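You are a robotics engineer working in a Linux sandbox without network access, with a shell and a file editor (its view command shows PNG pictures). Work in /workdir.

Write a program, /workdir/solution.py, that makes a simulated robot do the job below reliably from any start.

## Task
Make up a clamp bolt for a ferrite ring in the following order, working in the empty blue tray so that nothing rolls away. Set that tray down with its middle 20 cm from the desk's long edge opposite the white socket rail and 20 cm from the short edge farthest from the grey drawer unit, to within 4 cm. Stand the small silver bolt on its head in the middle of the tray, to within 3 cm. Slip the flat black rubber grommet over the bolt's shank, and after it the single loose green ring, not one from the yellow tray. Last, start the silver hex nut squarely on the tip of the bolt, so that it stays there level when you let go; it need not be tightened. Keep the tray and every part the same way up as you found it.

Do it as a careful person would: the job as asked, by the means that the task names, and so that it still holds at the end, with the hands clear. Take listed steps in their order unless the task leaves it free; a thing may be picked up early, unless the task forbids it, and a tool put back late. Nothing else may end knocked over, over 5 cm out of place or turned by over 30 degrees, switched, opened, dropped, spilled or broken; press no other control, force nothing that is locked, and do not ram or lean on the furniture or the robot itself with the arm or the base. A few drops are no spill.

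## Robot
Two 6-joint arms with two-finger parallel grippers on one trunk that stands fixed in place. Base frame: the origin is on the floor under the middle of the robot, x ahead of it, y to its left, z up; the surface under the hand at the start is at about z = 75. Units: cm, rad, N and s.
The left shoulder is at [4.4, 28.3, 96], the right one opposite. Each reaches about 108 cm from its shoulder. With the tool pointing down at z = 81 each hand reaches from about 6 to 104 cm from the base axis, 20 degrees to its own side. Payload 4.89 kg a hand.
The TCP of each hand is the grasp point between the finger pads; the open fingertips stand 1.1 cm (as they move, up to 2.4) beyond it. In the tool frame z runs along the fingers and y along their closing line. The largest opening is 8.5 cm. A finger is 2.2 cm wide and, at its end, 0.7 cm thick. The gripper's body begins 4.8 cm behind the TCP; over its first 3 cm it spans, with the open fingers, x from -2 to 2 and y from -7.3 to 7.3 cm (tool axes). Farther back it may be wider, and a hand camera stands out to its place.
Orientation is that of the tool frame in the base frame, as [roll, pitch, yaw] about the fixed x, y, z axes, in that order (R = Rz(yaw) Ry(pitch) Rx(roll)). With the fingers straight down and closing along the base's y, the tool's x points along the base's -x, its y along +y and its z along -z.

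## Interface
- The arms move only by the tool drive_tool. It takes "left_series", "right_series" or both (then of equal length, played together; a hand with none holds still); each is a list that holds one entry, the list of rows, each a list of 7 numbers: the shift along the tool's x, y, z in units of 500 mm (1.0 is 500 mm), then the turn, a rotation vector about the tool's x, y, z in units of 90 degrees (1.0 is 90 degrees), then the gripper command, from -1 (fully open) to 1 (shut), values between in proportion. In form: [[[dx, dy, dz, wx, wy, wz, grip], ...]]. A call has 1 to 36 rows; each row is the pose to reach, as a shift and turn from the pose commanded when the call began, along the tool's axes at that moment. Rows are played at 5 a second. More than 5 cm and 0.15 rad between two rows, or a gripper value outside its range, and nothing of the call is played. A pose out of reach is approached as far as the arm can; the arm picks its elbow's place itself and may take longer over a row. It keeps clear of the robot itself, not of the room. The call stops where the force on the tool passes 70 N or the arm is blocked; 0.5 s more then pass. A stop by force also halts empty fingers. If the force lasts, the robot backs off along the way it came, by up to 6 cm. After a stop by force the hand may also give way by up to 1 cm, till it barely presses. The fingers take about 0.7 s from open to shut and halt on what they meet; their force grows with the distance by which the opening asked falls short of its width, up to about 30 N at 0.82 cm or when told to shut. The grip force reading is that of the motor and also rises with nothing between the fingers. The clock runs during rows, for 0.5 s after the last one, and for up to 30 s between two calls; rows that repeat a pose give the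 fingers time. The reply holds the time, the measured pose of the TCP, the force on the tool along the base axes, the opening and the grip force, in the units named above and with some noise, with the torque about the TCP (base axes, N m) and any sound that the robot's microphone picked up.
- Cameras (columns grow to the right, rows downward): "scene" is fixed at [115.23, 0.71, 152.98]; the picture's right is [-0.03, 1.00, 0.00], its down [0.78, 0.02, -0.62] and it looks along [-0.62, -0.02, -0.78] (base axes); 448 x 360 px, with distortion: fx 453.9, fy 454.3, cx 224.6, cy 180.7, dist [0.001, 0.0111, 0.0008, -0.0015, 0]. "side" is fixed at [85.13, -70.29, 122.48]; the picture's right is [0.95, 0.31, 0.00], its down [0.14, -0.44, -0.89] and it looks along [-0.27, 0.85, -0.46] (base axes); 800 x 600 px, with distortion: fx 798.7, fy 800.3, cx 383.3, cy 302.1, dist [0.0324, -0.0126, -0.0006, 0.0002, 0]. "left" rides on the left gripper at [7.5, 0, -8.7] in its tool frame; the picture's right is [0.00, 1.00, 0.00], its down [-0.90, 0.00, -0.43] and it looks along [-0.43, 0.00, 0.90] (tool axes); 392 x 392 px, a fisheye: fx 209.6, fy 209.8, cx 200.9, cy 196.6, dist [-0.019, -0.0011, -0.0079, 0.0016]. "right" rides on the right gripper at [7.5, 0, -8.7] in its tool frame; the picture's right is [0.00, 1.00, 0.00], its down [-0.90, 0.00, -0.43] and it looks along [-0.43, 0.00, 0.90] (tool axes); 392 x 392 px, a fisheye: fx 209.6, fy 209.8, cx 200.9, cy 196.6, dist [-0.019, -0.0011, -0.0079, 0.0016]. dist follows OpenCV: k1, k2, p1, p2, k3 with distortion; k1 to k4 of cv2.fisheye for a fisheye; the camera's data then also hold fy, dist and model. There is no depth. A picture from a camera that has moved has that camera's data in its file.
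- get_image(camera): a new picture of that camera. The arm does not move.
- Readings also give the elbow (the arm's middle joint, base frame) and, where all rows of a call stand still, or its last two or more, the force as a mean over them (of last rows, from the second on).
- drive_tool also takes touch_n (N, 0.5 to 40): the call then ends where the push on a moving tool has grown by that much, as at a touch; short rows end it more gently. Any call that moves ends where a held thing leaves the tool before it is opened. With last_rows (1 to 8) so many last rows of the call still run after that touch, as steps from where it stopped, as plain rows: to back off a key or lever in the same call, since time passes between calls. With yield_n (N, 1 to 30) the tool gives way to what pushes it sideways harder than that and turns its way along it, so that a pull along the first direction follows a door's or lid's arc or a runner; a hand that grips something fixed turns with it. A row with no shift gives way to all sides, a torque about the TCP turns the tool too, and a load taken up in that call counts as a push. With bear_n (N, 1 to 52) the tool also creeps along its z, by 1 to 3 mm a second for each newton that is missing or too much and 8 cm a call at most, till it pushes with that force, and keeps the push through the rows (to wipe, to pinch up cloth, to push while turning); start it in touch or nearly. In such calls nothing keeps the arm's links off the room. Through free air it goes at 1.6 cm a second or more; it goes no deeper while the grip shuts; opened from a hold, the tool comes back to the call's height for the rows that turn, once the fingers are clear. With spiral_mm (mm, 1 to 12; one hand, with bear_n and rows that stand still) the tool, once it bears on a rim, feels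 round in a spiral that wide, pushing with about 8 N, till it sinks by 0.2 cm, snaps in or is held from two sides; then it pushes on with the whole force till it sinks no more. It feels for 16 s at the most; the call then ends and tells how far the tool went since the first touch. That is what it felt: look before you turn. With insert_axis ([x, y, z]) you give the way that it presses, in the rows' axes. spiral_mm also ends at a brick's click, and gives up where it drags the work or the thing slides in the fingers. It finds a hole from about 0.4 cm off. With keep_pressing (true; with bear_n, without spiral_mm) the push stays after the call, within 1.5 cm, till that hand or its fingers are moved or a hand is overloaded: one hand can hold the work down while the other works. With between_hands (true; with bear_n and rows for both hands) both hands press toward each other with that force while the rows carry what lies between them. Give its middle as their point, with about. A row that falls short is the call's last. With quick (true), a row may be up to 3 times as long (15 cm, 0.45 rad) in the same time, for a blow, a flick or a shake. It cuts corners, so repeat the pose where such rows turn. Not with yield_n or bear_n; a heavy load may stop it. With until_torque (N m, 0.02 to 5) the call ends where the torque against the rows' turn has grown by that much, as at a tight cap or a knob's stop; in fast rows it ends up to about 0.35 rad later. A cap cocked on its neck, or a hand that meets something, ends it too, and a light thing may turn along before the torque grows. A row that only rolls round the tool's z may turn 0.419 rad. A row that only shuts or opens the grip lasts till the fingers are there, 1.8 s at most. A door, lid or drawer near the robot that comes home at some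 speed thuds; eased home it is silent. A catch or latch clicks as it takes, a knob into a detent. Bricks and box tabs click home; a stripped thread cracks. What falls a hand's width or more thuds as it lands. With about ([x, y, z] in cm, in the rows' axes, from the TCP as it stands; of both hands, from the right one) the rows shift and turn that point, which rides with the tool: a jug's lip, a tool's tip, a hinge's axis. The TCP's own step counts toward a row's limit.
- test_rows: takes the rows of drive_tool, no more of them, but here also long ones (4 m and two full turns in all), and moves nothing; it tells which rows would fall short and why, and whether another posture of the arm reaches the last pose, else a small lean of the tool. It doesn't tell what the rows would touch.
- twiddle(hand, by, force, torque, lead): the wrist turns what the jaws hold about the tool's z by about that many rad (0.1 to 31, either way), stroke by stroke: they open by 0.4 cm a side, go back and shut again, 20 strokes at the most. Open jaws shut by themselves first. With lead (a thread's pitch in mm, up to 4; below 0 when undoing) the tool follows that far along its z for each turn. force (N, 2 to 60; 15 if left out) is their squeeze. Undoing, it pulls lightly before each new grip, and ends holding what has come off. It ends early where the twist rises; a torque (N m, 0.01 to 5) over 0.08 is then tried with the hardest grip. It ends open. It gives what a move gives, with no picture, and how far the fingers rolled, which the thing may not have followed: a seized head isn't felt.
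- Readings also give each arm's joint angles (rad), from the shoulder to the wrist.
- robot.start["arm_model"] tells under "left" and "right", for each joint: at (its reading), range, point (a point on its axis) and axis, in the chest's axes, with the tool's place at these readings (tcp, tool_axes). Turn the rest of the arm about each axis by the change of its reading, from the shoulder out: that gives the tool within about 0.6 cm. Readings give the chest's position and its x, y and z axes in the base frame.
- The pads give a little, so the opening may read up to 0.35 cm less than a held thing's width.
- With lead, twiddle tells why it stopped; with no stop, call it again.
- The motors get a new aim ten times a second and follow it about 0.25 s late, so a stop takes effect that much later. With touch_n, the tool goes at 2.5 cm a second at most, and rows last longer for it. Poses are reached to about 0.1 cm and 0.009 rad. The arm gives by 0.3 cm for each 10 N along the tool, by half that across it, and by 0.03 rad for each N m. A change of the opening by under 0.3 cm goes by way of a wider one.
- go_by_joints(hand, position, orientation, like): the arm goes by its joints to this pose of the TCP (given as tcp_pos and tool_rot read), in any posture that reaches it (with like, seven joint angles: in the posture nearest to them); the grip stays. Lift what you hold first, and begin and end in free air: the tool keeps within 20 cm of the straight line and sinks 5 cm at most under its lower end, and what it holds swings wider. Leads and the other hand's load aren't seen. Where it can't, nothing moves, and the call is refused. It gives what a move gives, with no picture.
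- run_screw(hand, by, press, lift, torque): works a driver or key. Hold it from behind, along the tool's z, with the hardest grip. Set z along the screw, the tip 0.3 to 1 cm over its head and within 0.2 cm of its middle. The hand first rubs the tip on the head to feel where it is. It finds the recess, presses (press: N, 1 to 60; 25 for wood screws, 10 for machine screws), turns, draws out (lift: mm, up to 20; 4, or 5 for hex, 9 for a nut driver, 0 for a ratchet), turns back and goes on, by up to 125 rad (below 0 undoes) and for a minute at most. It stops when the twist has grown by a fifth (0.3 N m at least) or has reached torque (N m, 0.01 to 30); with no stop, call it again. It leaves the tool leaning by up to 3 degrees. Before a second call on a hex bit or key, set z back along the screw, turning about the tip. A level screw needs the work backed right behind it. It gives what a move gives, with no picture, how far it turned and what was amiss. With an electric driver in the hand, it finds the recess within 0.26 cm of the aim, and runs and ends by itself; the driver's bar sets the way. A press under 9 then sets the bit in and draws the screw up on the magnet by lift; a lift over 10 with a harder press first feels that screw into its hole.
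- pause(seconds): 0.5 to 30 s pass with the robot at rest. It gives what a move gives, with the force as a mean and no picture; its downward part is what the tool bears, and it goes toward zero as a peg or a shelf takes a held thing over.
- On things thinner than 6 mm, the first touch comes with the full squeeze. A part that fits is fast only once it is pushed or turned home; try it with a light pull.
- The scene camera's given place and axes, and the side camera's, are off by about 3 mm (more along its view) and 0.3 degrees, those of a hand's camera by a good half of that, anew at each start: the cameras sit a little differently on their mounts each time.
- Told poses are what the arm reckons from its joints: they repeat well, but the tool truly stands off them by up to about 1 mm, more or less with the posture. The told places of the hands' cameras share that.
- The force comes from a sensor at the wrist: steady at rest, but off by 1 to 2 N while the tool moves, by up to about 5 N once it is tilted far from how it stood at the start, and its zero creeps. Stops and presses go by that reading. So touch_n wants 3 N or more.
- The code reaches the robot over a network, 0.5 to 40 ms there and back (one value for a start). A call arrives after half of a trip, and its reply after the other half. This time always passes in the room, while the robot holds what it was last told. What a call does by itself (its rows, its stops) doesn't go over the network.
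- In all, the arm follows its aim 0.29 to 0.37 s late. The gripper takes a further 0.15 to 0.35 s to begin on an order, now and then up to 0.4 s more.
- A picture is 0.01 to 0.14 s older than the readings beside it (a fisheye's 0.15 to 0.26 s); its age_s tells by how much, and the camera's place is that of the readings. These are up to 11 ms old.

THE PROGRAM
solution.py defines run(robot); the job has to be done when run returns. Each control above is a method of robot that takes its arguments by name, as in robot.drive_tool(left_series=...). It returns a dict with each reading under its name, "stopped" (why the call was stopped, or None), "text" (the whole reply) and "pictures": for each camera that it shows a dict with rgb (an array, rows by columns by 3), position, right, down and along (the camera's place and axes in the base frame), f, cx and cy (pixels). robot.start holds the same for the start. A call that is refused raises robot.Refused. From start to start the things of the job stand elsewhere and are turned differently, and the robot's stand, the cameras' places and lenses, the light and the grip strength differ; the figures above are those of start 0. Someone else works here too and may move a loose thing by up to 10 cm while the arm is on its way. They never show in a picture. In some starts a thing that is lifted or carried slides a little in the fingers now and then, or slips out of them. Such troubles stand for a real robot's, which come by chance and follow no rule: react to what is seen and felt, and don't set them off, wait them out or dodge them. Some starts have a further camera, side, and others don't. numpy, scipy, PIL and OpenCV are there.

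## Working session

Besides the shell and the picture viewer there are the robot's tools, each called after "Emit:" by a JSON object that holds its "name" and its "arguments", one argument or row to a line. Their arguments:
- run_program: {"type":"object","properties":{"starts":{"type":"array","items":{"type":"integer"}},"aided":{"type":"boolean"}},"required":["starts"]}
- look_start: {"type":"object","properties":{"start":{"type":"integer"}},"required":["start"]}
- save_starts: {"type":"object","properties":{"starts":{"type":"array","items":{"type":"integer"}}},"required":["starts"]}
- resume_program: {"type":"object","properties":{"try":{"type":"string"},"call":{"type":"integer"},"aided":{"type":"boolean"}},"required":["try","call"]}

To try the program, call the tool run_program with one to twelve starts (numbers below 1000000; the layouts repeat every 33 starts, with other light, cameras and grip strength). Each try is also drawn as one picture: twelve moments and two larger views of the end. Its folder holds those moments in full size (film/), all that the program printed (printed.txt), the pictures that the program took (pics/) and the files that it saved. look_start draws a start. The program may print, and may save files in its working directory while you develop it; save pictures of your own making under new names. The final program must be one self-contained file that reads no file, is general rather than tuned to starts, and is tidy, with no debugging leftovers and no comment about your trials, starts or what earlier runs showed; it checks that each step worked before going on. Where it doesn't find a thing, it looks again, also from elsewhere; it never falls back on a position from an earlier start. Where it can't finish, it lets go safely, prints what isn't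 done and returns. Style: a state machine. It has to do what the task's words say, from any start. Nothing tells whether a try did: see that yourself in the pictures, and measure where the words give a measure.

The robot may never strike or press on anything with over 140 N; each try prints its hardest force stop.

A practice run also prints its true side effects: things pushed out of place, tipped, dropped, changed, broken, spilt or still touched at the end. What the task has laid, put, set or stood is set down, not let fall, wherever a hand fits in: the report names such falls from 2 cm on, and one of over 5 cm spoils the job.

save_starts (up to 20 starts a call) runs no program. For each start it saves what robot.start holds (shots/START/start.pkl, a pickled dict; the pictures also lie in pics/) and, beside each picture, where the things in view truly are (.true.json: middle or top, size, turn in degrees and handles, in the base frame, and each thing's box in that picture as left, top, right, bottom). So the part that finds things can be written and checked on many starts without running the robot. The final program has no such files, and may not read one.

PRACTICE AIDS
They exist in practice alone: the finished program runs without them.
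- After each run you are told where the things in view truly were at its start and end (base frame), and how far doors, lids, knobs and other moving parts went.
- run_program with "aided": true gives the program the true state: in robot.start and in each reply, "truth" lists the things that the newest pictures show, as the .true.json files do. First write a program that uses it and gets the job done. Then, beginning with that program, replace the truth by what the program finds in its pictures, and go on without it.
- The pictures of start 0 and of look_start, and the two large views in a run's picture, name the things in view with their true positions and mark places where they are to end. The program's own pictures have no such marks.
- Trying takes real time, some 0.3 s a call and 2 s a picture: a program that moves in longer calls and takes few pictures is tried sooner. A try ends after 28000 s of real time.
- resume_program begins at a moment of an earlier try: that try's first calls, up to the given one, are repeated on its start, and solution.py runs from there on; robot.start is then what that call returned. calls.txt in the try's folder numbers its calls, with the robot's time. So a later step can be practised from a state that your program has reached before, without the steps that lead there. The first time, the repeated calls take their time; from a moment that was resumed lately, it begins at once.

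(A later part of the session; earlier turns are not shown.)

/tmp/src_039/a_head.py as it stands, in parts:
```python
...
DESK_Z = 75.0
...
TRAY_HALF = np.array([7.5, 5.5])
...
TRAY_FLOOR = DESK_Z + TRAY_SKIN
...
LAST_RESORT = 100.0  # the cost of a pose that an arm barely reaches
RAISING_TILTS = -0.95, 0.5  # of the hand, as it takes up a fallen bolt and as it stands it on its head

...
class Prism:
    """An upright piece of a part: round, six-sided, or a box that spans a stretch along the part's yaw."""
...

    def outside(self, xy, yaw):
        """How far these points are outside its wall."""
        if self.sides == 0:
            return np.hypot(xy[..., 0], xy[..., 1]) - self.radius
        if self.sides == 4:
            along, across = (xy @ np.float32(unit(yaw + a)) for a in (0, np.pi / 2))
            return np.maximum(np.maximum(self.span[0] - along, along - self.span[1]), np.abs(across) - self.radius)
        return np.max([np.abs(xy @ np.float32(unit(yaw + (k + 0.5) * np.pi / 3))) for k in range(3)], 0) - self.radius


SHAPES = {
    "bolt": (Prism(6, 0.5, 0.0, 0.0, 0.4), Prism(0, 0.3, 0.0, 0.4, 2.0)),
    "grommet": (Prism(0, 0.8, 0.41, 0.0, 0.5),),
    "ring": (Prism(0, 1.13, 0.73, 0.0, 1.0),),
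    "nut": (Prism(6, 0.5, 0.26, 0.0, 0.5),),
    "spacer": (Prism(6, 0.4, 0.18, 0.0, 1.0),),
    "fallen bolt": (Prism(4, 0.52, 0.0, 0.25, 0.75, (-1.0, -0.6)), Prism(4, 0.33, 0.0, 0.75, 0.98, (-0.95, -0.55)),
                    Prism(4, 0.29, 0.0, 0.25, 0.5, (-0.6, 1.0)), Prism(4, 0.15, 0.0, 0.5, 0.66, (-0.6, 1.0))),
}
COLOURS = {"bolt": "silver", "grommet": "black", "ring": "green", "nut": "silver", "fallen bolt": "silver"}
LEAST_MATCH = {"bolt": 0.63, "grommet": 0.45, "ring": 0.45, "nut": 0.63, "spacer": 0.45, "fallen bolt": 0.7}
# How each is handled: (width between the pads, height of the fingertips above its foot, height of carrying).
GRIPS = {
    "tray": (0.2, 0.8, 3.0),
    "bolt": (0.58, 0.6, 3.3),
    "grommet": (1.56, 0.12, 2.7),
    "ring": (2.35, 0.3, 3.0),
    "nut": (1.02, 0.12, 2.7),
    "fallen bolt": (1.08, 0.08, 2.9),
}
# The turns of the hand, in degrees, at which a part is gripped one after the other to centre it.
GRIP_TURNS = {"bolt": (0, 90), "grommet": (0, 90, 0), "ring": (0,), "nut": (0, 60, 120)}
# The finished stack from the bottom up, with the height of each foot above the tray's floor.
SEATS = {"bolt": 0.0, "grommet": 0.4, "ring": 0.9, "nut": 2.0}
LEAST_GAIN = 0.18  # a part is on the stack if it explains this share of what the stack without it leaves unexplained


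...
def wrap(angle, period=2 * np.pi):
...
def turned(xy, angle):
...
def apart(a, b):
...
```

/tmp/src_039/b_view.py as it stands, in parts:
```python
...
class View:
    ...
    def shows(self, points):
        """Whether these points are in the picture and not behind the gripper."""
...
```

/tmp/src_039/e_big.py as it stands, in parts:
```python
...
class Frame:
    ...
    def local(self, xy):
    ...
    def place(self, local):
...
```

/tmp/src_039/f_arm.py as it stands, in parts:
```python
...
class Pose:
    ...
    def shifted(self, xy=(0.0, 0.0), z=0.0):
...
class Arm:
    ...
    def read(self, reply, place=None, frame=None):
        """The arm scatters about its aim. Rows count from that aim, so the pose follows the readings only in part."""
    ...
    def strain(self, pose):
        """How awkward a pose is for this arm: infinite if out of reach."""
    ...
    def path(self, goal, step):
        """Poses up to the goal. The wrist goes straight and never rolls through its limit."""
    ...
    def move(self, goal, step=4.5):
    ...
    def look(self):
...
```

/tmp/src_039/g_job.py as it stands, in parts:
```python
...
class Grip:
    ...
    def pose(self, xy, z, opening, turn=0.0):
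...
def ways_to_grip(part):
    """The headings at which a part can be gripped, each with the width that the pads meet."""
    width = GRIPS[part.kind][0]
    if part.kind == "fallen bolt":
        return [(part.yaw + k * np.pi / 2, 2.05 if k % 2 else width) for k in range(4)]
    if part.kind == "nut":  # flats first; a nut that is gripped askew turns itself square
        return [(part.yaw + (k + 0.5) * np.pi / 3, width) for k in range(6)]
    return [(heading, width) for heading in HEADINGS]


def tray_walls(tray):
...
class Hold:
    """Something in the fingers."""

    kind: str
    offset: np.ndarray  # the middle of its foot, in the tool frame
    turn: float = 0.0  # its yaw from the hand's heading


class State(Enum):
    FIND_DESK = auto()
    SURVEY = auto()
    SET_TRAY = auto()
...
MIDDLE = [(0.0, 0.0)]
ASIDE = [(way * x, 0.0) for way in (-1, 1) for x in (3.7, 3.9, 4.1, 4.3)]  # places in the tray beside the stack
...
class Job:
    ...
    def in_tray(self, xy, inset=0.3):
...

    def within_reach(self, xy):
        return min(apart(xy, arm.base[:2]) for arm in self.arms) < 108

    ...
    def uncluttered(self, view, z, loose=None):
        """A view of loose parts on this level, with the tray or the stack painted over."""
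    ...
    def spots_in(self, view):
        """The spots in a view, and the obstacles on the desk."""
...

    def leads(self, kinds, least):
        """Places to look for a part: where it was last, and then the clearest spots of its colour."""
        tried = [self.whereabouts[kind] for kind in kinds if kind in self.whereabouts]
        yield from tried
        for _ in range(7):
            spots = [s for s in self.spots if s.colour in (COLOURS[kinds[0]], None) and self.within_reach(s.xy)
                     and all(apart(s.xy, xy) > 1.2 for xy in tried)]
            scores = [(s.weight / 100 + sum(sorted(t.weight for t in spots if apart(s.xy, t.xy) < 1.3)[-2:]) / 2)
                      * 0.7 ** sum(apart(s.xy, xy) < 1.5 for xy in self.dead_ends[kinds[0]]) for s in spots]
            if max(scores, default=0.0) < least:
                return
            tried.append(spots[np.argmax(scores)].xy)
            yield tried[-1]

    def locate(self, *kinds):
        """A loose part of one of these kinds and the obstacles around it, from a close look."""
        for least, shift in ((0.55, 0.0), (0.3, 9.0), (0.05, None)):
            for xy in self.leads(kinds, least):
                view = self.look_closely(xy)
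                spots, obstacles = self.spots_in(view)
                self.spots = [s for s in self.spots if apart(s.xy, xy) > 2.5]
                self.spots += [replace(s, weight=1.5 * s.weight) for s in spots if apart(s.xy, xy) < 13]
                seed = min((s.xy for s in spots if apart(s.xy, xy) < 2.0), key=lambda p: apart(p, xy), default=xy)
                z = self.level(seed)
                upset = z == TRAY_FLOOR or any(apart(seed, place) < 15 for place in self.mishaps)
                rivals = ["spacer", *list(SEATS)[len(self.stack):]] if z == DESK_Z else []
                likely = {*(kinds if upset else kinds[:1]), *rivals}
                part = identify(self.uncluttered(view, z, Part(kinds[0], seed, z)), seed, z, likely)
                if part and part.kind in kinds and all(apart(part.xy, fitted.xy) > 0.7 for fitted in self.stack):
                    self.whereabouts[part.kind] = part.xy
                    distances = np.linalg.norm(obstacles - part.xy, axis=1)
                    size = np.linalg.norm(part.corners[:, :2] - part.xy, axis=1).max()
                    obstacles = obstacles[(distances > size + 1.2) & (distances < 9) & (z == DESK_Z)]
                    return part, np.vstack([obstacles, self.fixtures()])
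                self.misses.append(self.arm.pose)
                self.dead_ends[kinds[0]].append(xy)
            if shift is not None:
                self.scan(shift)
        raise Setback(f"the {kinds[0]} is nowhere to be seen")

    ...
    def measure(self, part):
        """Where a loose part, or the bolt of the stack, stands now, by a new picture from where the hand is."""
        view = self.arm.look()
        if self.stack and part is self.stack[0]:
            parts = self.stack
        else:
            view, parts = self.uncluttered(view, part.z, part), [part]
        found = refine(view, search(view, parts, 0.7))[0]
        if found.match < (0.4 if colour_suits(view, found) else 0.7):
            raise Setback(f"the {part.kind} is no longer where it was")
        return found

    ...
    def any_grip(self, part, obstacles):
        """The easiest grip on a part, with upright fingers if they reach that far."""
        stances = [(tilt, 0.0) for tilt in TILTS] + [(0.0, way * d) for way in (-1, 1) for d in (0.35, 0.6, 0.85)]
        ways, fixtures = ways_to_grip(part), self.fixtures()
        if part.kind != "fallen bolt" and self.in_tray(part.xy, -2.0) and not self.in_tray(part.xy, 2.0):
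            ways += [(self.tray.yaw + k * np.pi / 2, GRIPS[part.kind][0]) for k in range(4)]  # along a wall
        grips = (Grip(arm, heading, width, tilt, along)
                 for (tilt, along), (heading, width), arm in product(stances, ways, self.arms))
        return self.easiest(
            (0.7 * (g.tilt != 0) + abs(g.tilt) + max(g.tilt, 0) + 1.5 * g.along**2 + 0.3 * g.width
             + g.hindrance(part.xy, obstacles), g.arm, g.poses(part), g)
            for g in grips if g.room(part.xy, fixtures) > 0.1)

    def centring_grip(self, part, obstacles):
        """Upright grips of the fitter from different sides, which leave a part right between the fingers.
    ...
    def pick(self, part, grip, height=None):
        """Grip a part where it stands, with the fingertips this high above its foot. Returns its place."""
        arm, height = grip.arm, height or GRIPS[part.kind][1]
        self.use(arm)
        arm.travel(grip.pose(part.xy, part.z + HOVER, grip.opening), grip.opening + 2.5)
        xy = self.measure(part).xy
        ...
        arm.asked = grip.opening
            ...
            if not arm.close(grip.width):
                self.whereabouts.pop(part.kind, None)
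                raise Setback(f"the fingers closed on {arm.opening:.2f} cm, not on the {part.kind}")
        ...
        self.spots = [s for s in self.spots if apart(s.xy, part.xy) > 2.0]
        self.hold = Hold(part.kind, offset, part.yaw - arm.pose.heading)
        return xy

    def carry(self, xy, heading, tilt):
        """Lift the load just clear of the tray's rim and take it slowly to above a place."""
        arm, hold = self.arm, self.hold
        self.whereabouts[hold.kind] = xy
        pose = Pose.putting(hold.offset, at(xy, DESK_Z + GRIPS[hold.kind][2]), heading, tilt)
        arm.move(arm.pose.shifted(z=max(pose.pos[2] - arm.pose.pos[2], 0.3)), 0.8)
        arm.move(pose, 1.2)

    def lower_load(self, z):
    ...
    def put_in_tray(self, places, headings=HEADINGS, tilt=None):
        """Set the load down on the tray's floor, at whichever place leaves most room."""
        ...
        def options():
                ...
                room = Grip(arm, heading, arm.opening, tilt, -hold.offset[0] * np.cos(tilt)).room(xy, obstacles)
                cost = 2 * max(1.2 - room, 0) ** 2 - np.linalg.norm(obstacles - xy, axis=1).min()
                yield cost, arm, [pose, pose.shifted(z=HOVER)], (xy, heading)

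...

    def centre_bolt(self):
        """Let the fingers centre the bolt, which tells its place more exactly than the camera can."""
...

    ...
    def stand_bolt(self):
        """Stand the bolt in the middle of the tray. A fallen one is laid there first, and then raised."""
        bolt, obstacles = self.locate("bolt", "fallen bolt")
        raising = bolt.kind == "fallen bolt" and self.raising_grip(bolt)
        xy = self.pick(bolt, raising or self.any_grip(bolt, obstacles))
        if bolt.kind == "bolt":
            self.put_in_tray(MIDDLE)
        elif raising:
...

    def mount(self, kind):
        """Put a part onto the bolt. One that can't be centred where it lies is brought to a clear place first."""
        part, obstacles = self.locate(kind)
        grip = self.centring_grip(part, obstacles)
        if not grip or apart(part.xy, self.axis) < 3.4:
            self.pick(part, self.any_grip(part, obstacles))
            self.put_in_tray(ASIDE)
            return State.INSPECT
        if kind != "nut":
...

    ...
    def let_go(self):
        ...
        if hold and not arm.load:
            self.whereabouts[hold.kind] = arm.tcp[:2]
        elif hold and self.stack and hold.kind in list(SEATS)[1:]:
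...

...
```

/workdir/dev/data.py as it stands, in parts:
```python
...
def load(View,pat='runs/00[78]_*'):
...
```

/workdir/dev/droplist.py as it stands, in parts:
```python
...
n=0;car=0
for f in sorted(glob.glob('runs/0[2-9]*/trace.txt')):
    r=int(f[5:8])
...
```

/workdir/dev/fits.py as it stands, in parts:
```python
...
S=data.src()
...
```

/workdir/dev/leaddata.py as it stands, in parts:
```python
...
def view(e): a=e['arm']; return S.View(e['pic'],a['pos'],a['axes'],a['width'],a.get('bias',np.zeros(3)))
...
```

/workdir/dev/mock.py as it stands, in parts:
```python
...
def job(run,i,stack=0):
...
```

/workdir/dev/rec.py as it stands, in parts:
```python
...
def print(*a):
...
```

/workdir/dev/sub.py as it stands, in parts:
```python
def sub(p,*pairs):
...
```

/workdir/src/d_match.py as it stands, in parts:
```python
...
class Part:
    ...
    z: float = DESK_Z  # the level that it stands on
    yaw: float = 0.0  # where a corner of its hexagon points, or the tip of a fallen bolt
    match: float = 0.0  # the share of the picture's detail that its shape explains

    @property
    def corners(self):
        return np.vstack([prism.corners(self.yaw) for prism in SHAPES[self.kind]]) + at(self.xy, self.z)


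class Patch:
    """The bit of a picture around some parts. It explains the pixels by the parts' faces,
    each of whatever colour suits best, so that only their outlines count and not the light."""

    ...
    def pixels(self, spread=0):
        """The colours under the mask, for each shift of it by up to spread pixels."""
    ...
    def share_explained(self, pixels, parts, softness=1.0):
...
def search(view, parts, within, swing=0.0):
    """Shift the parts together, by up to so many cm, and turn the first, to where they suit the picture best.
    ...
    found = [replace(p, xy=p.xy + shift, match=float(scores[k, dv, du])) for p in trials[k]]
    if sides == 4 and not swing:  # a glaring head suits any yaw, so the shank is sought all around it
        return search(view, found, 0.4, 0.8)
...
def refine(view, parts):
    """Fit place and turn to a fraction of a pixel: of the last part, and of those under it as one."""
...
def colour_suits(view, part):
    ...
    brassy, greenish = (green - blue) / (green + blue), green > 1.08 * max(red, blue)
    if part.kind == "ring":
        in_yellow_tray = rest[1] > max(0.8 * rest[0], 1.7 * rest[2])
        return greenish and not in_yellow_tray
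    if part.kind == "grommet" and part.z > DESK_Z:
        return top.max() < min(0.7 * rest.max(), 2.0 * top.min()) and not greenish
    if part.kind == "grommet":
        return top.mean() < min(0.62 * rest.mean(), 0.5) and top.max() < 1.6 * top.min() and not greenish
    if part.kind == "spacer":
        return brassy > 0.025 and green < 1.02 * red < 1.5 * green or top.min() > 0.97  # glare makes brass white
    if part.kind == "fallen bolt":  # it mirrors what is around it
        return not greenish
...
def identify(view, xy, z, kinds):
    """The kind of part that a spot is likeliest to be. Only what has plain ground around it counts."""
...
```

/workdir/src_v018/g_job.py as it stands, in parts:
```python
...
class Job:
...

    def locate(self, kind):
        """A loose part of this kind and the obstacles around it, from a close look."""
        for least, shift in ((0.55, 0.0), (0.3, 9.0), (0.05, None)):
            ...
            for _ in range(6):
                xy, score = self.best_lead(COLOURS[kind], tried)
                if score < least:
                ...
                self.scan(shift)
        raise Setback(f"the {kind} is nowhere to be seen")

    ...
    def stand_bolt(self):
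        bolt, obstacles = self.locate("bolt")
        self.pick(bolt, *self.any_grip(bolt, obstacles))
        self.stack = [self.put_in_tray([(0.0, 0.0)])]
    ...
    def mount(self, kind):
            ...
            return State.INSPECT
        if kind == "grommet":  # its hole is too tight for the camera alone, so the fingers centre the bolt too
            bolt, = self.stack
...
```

View /tmp/v.png

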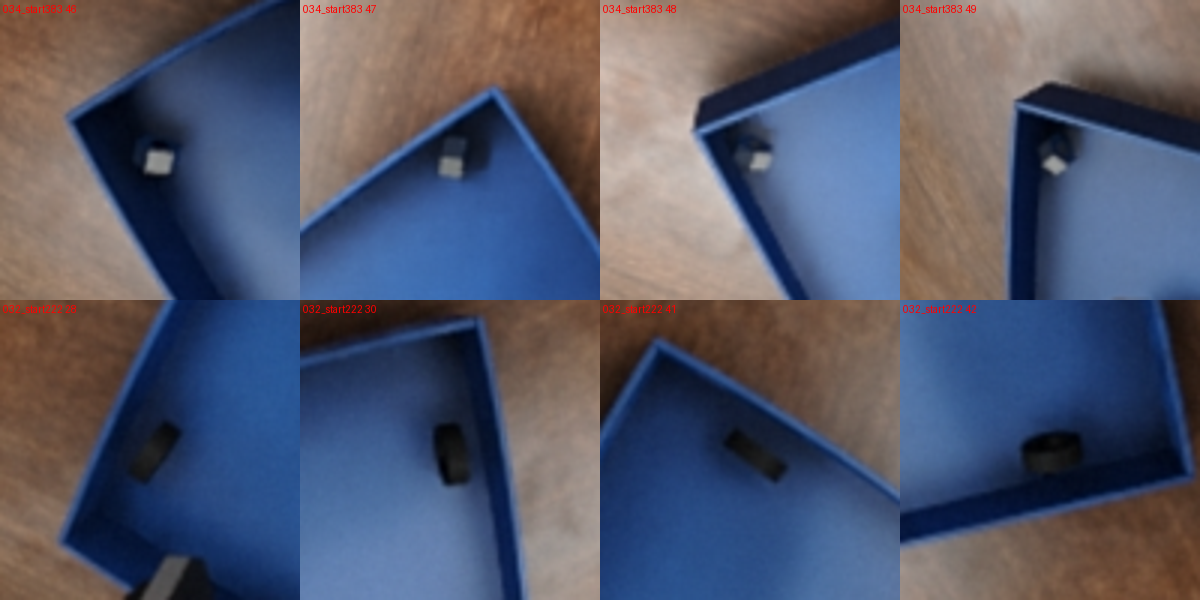

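```bash
cd /workdir && grep -H "SLIDE" runs/0{2[0-7],3[2-8]}*/trace.txt 2>/dev/null| sed 's/runs\///; s/\/trace.txt//' | cut -c1-120; echo; for f in runs/0{26,3[2-8]}*/trace.txt; do grep -H "] lower" $f | awk '{v=$5+0; if ($5!="None" && (v>0.2 || v<-0.15)) print}' ; done | sed 's/runs\///; s/\/trace.txt//' | cut -c1-110 | wc -l
```

```text
020_start5:[15 35s] SLIDE grommet [-3.05  3.01  2.68] tilt 0 w 0.99
020_start5:[44 97s] SLIDE bolt [2.01 1.75 2.75] tilt 0 w 0.0
020_start5:[117 269s] SLIDE bolt [-0.53  0.08  0.5 ] tilt 0 w 0.56
020_start5:[159 368s] SLIDE grommet [-3.16  3.31  2.8 ] tilt 0 w 0.99
020_start5:[253 584s] SLIDE nut [2.11 2.05 2.78] tilt 0 w 0.36
020_start5:[345 794s] SLIDE bolt [0.   1.85 3.32] tilt 97 w 0.0
020_start5:[360 827s] SLIDE ring [-0.04 -0.01  0.26] tilt 0 w 2.31
020_start9:[71 169s] SLIDE ring [-1.27 -0.06  0.47] tilt 0 w 3.2
020_start9:[107 253s] SLIDE nut [ 1.39 -5.15  2.77] tilt 0 w 0.32
020_start9:[162 378s] SLIDE grommet [-1.16 -5.58  2.72] tilt 0 w 0.92
020_start9:[337 772s] SLIDE bolt [-4.   -4.45  2.84] tilt 0 w 0.0
025_start3:[45 100s] SLIDE tray [-0.91  5.27  2.92] tilt 0 w 0.0
032_start214:[48 108s] SLIDE tray [-4.37  4.52  3.  ] tilt 0 w 0.0
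032_start216:[93 217s] SLIDE bolt [-2.94  4.32  3.26] tilt 0 w 0.0
032_start222:[37 95s] SLIDE tray [-0.02  0.05  1.36] tilt 3 w 0.2
032_start222:[62 161s] SLIDE bolt [-0.67 -5.3   3.05] tilt 0 w 0.0
032_start222:[106 279s] SLIDE grommet [-3.96  3.02  1.82] tilt 90 w 1.0
033_start225:[217 555s] SLIDE grommet [-2.86  0.43  2.39] tilt 0 w 0.99
033_start229:[39 95s] SLIDE tray [-5.    2.9   2.83] tilt 0 w 0.0
034_start383:[176 498s] SLIDE ring [-0.02  0.05  0.37] tilt 0 w 2.4
034_start383:[214 595s] SLIDE nut [ 2.68 -4.26  2.42] tilt 90 w 0.33
037_start314:[65 202s] SLIDE bolt [-0.14  0.11 -0.19] tilt 1 w 0.56
037_start450:[38 104s] SLIDE tray [0.26 0.02 0.61] tilt 1 w 0.21
037_start472:[259 670s] SLIDE ring [-0.03  0.04 -0.32] tilt 0 w 2.39
037_start472:[263 687s] SLIDE ring [ 0.11 -0.04 -0.35] tilt 0 w 2.32
037_start472:[265 698s] SLIDE ring [-0.15  0.02  0.37] tilt 0 w 3.31
038_start512:[279 755s] SLIDE nut [-0.04 -0.26  0.47] tilt 34 w 0.32

29
```

```bash
cd /workdir && python - <<'EOF'
import sys; sys.path.insert(0,'dev')
from sub import sub
s=open('src/a_head.py').read()
a=s.index('SHAPES = {'); b=s.index('# The turns of the hand')
new='''SHAPES = {
    "bolt": (Prism(6, 0.5, 0.0, 0.0, 0.4), Prism(0, 0.3, 0.0, 0.4, 2.0)),
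    "grommet": (Prism(0, 0.8, 0.41, 0.0, 0.5),),
    "ring": (Prism(0, 1.13, 0.73, 0.0, 1.0),),
    "nut": (Prism(6, 0.5, 0.26, 0.0, 0.5),),
    "spacer": (Prism(6, 0.4, 0.18, 0.0, 1.0),),
    "fallen bolt": (Prism(4, 0.52, 0.0, 0.25, 0.75, (-1.0, -0.6)), Prism(4, 0.33, 0.0, 0.75, 0.98, (-0.95, -0.55)),
                    Prism(4, 0.29, 0.0, 0.25, 0.5, (-0.6, 1.0)), Prism(4, 0.15, 0.0, 0.5, 0.66, (-0.6, 1.0))),
}
SHAPES.update({f"fallen {kind}": SHAPES[kind][0].on_edge() for kind in ("grommet", "ring", "nut")})
COLOURS = {"bolt": "silver", "grommet": "black", "ring": "green", "nut": "silver"}
LEAST_MATCH = {"bolt": 0.63, "grommet": 0.45, "ring": 0.45, "nut": 0.63, "spacer": 0.45,
               "fallen bolt": 0.7, "fallen grommet": 0.5, "fallen ring": 0.5, "fallen nut": 0.5}
# How each is handled: (width between the pads, height of the fingertips above its foot, height of carrying).
GRIPS = {
    "tray": (0.2, 0.8, 3.0),
    "bolt": (0.58, 0.6, 3.3),
    "grommet": (1.56, 0.12, 2.7),
    "ring": (2.35, 0.3, 3.0),
    "nut": (1.02, 0.12, 2.7),
    "fallen bolt": (1.08, 0.08, 2.9),
    "fallen grommet": (1.56, 0.12, 3.5),
    "fallen ring": (2.35, 0.3, 3.5),
    "fallen nut": (1.08, 0.08, 3.5),
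}
'''
open('src/a_head.py','w').write(s[:a]+new+s[b:])
sub('a_head.py',('''    def outside(self, xy, yaw):''','''    def on_edge(self):
        """Its shape when it stands on its edge, as a pile of boxes."""
        r = self.radius * (1.08 if self.sides else 1.0)
        return tuple(Prism(4, self.top / 2, 0.0, self.radius * foot, self.radius * top, (-r * half, r * half))
                     for foot, top, half in ((0.1, 0.5, 0.65), (0.5, 1.5, 0.98), (1.5, 1.95, 0.65)))

    def outside(self, xy, yaw):'''),
("RAISING_TILTS = -0.95, 0.5  # of the hand, as it takes up a fallen bolt and as it stands it on its head",
 "TILT_LIMITS = -0.95, 0.5  # how far a hand can lean with its fingertips on the ground"))
sub('d_match.py',("    if sides == 4 and not swing:  # a glaring","    if lead.kind == \"fallen bolt\" and not swing:  # a glaring"),
("or the tip of a fallen bolt","or the length of a fallen part"),
('''    if part.kind == "ring":
''','''    kind = part.kind.split()[-1]
    if kind == "ring":
'''),
('''    if part.kind == "grommet" and part.z''','''    if kind == "grommet" and part.z'''),
('''    if part.kind == "grommet":''','''    if kind == "grommet":'''),
('''    if part.kind == "spacer":''','''    if kind == "spacer":'''),
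('''    if part.kind == "fallen bolt":  # it mirrors''','''    if part.fallen:  # it mirrors'''),
('''    @property
    def corners(self):''','''    @property
    def fallen(self):
        return self.kind.startswith("fallen")

    @property
    def corners(self):'''))
s=open('src/g_job.py').read().replace('RAISING_TILTS','TILT_LIMITS'); open('src/g_job.py','w').write(s)
sub('g_job.py',
('''    if part.kind == "nut":  # flats''','''    if part.fallen:
        return [(part.yaw + np.pi / 2, width)]
    if part.kind == "nut":  # flats'''),
('''    def leads(self, kinds, least):
        """Places to look for a part: where it was last, and then the clearest spots of its colour."""
        tried = [self.whereabouts[kind] for kind in kinds if kind in self.whereabouts]
''','''    def leads(self, kind, least):
        """Places to look for a part: where it was last, and then the clearest spots of its colour."""
        tried = [self.whereabouts[kind]] if kind in self.whereabouts else []
'''),
("COLOURS[kinds[0]]","COLOURS[kind]"),("for xy in self.dead_ends[kinds[0]])","for xy in self.dead_ends[kind])"),
('''    def locate(self, *kinds):
        """A loose part of one of these kinds and the obstacles around it, from a close look."""''','''    def locate(self, kind):
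        """The loose part of this kind, upright or fallen, and the obstacles around it, from a close look."""'''),
("self.leads(kinds, least)","self.leads(kind, least)"),
('''                upset = z == TRAY_FLOOR or any(apart(seed, place) < 15 for place in self.mishaps)
                rivals = ["spacer", *list(SEATS)[len(self.stack):]] if z == DESK_Z else []
                likely = {*(kinds if upset else kinds[:1]), *rivals}
                part = identify(self.uncluttered(view, z, Part(kinds[0], seed, z)), seed, z, likely)
                if part and part.kind in kinds and all(apart(part.xy, fitted.xy) > 0.7 for fitted in self.stack):
                    self.whereabouts[part.kind] = part.xy
''','''                likely = ["spacer", *list(SEATS)[len(self.stack):]] if z == DESK_Z else [kind]
                if self.may_have_fallen(kind, seed):
                    likely.append(f"fallen {kind}")
                part = identify(self.uncluttered(view, z, Part(kind, seed, z)), seed, z, likely)
                if part and part.name == kind and all(apart(part.xy, fitted.xy) > 0.7 for fitted in self.stack):
                    self.whereabouts[kind] = part.xy
'''),
("self.dead_ends[kinds[0]].append(xy)","self.dead_ends[kind].append(xy)"),
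('f"the {kinds[0]} is nowhere','f"the {kind} is nowhere'),
('''    def within_reach(self, xy):''','''    def may_have_fallen(self, kind, xy):
        return any(apart(xy, place) < 15 for place in self.mishaps) or kind == "bolt" and self.in_tray(xy)

    def within_reach(self, xy):'''),
('''        if found.match < (0.4 if colour_suits(view, found) else 0.7):
''','''        turned_away = part.fallen and abs(wrap(found.yaw - part.yaw, np.pi)) > 0.5
        if turned_away or found.match < (0.4 if colour_suits(view, found) else 0.7):
'''),
('''        if part.kind != "fallen bolt" and self.in_tray(part.xy, -2.0)''','''        if not part.fallen and self.in_tray(part.xy, -2.0)'''),
("self.whereabouts.pop(part.kind, None)","self.whereabouts.pop(part.name, None)"),
("self.hold = Hold(part.kind, offset, part.yaw - arm.pose.heading)","self.hold = Hold(part.kind, offset, part.yaw - arm.pose.heading)"),
('''        """Lift the load just clear of the tray's rim and take it slowly to above a place."""
        arm, hold = self.arm, self.hold
        self.whereabouts[hold.kind] = xy
''','''        """Lift the load just clear of the tray's rim and take it slowly to above a place.
        It enters the tray squarely and far from the corners, where it could not be got at if it fell."""
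        arm, hold = self.arm, self.hold
        self.whereabouts[hold.name] = xy
'''),
('''        arm.move(pose, 1.2)
''','''        if self.tray and not self.in_tray(arm.tcp[:2], 0.0):
            start, end = self.tray.local(arm.tcp[:2]), self.tray.local(xy)
            beyond = np.abs(start) - TRAY_HALF
            gate = np.where(beyond == beyond.max(), np.sign(start) * (TRAY_HALF + 2.5), end)
            outside = pose.shifted(self.tray.place(gate) - xy)
            if arm.strain(outside) < LAST_RESORT:
                arm.move(outside, 1.2)
        arm.move(pose, 1.2)
'''),
('''                cost = 2 * max(1.2 - room, 0) ** 2 - np.linalg.norm(obstacles - xy, axis=1).min()
                yield cost, arm,''','''                cost = 2 * max(1.2 - room, 0) ** 2 - np.linalg.norm(obstacles - xy, axis=1).min()
                yield cost + 0.1 * apart(xy, arm.tcp[:2]), arm,'''),
('''        bolt, obstacles = self.locate("bolt", "fallen bolt")
        raising = bolt.kind == "fallen bolt" and''','''        bolt, obstacles = self.locate("bolt")
        raising = bolt.fallen and'''),
('''        if bolt.kind == "bolt":
            self.put_in_tray(MIDDLE)''','''        if not bolt.fallen:
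            self.put_in_tray(MIDDLE)'''),
('''        part, obstacles = self.locate(kind)
        grip = self.centring_grip(part, obstacles)
''','''        part, obstacles = self.locate(kind)
        if part.fallen:
            self.lay_flat(part, obstacles)
            return State.INSPECT
        grip = self.centring_grip(part, obstacles)
'''),
('''    def centre_bolt(self):''','''    def lay_flat(self, part, obstacles):
        """Lay down a part that has tipped off the tray's rim onto its edge, and so has its top away from that wall.
        It is let go leaning over to the side that the hand heads for."""
        wall = min(tray_walls(self.tray), key=lambda point: apart(point, part.xy))
        if turned(wall - part.xy, -part.yaw)[1] < 0:
            part = replace(part, yaw=part.yaw + np.pi)
        self.pick(part, self.any_grip(part, obstacles))
        self.put_in_tray(ASIDE, tilt=TILT_LIMITS[0])

    def centre_bolt(self):'''),
("            self.whereabouts[hold.kind] = arm.tcp[:2]","            self.whereabouts[hold.name] = arm.tcp[:2]"),
('''    turn: float = 0.0  # its yaw from the hand's heading
''','''    turn: float = 0.0  # its yaw from the hand's heading

    @property
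    def name(self):
        return self.kind.split()[-1]
'''))
sub('d_match.py',('''    @property
    def fallen(self):
        return self.kind.startswith("fallen")
''','''    @property
    def name(self):
        return self.kind.split()[-1]

    @property
    def fallen(self):
        return self.kind != self.name
'''),('''    kind = part.kind.split()[-1]
    if kind == "ring":''','''    if part.name == "ring":'''),('''    if kind == "grommet" and part.z''','''    if part.name == "grommet" and part.z'''),
('''    if kind == "grommet":''','''    if part.name == "grommet":'''),('''    if kind == "spacer":''','''    if part.name == "spacer":'''))
EOF
cat > /tmp/edge1.py <<'EOF'
import sys; sys.path.insert(0,'/workdir/dev')
from mock import *
for run,k in (('034_start383','nut'),('032_start222','grommet')):
    L=pickle.load(open(f'/workdir/runs/{run}/log.pkl','rb')); n=0
    for i,e in enumerate(L):
        if k in e['T'] and (e['T'][k].get('tilt') or 0)>60 and 'look_closely' in e['tag']:
            v=view(e); c=np.array(e['T'][k]['centre'])
            if v.shows(c[None])[0] and S.apart(c,v.eye)<22 and n<8:
                n+=1; j,_,_=job(run,i,3 if k=='nut' else 1); z=75.2; seed=c[:2]+.2
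                u=j.uncluttered(v,z,S.Part(k,seed,z)); o=[]
                for kk in (k,'fallen '+k):
                    p,=S.search(u,[S.Part(kk,seed,z)],1.0); ok=S.colour_suits(u,p); p,=S.refine(u,[p]); w=S.Patch(u,[p],6)
                    o.append(f"{kk} {float(w.share_explained(w.pixels()[0,0],[p])):.2f}{' ' if ok else 'x'} {(p.xy-c[:2]).round(2)} {np.degrees(p.yaw)%180:.0f}")
                print(run,i,*o,[(s.colour,round(s.weight,2)) for s in j.spots_in(v)[0] if S.apart(s.xy,c[:2])<2])
EOF
python /tmp/edge1.py
```

```text
034_start383 47 nut 0.64x [0.17 0.29] 14 fallen nut 0.52  [ 0.07 -0.84] 7 [(None, 1.0)]
034_start383 48 nut 0.70x [0.37 0.07] 36 fallen nut 0.44  [ 1.09 -1.45] 180 []
034_start383 49 nut 0.68x [0.31 0.12] 30 fallen nut 0.57  [-0.07  0.06] 61 []
034_start383 50 nut 0.87  [ 0.2  -0.13] 34 fallen nut 0.96  [0.23 0.22] 61 []
034_start383 63 nut 0.84  [ 0.13 -0.03] 37 fallen nut 0.95  [0.15 0.17] 60 []
034_start383 64 nut 0.83x [0.06 0.01] 176 fallen nut 0.90  [-0.2  -0.25] 46 []
034_start383 65 nut 0.67x [-0.06  0.34] 6 fallen nut 0.78  [0.25 0.31] 34 [('silver', 0.34), (None, 1.0)]
034_start383 66 nut 0.79  [-0.03  0.14] 177 fallen nut 0.93  [0.07 0.31] 52 [(None, 1.0)]
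032_start222 30 grommet 0.56x [ 0.23 -0.44] 0 fallen grommet 0.56x [1.14 0.79] 123 []
032_start222 41 grommet 0.26x [ 0.33 -0.6 ] 0 fallen grommet 0.59x [1.24 0.28] 122 [(None, 1.0)]
032_start222 42 grommet 0.34x [0.53 0.18] 0 fallen grommet 0.61x [0.9  1.52] 124 []
032_start222 50 grommet 0.55x [ 0.27 -0.45] 0 fallen grommet 0.55x [1.2  0.67] 124 []
032_start222 51 grommet 0.56x [0.21 0.33] 0 fallen grommet 0.57x [1.55 0.62] 125 []
032_start222 61 grommet 0.27x [ 0.22 -0.44] 0 fallen grommet 0.59x [1.15 0.42] 122 [(None, 1.0)]
032_start222 62 grommet 0.35  [0.51 0.15] 0 fallen grommet 0.63x [0.9  1.51] 124 [(None, 1.0)]
032_start222 73 grommet 0.56x [ 0.25 -0.44] 0 fallen grommet 0.55x [1.17 0.77] 124 [(None, 0.99)]
```

```bash
cd /workdir; ls; wc -l src/*.py; cat build.sh
```

```text
__pycache__
build.sh
dev
lst.py
mont.py
pics
runs
shots
solution.py
src
src_v018
start0
  130 src/a_head.py
   86 src/b_view.py
   54 src/c_spots.py
  282 src/d_match.py
   78 src/e_big.py
  190 src/f_arm.py
  624 src/g_job.py
 1444 total
#!/bin/sh
cd /workdir
if [ "$1" = final ]; then cat src/*.py > solution.py; else cat src/*.py dev/rec.py $2 > solution.py; fi
python -m py_compile solution.py && wc -l solution.py
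```

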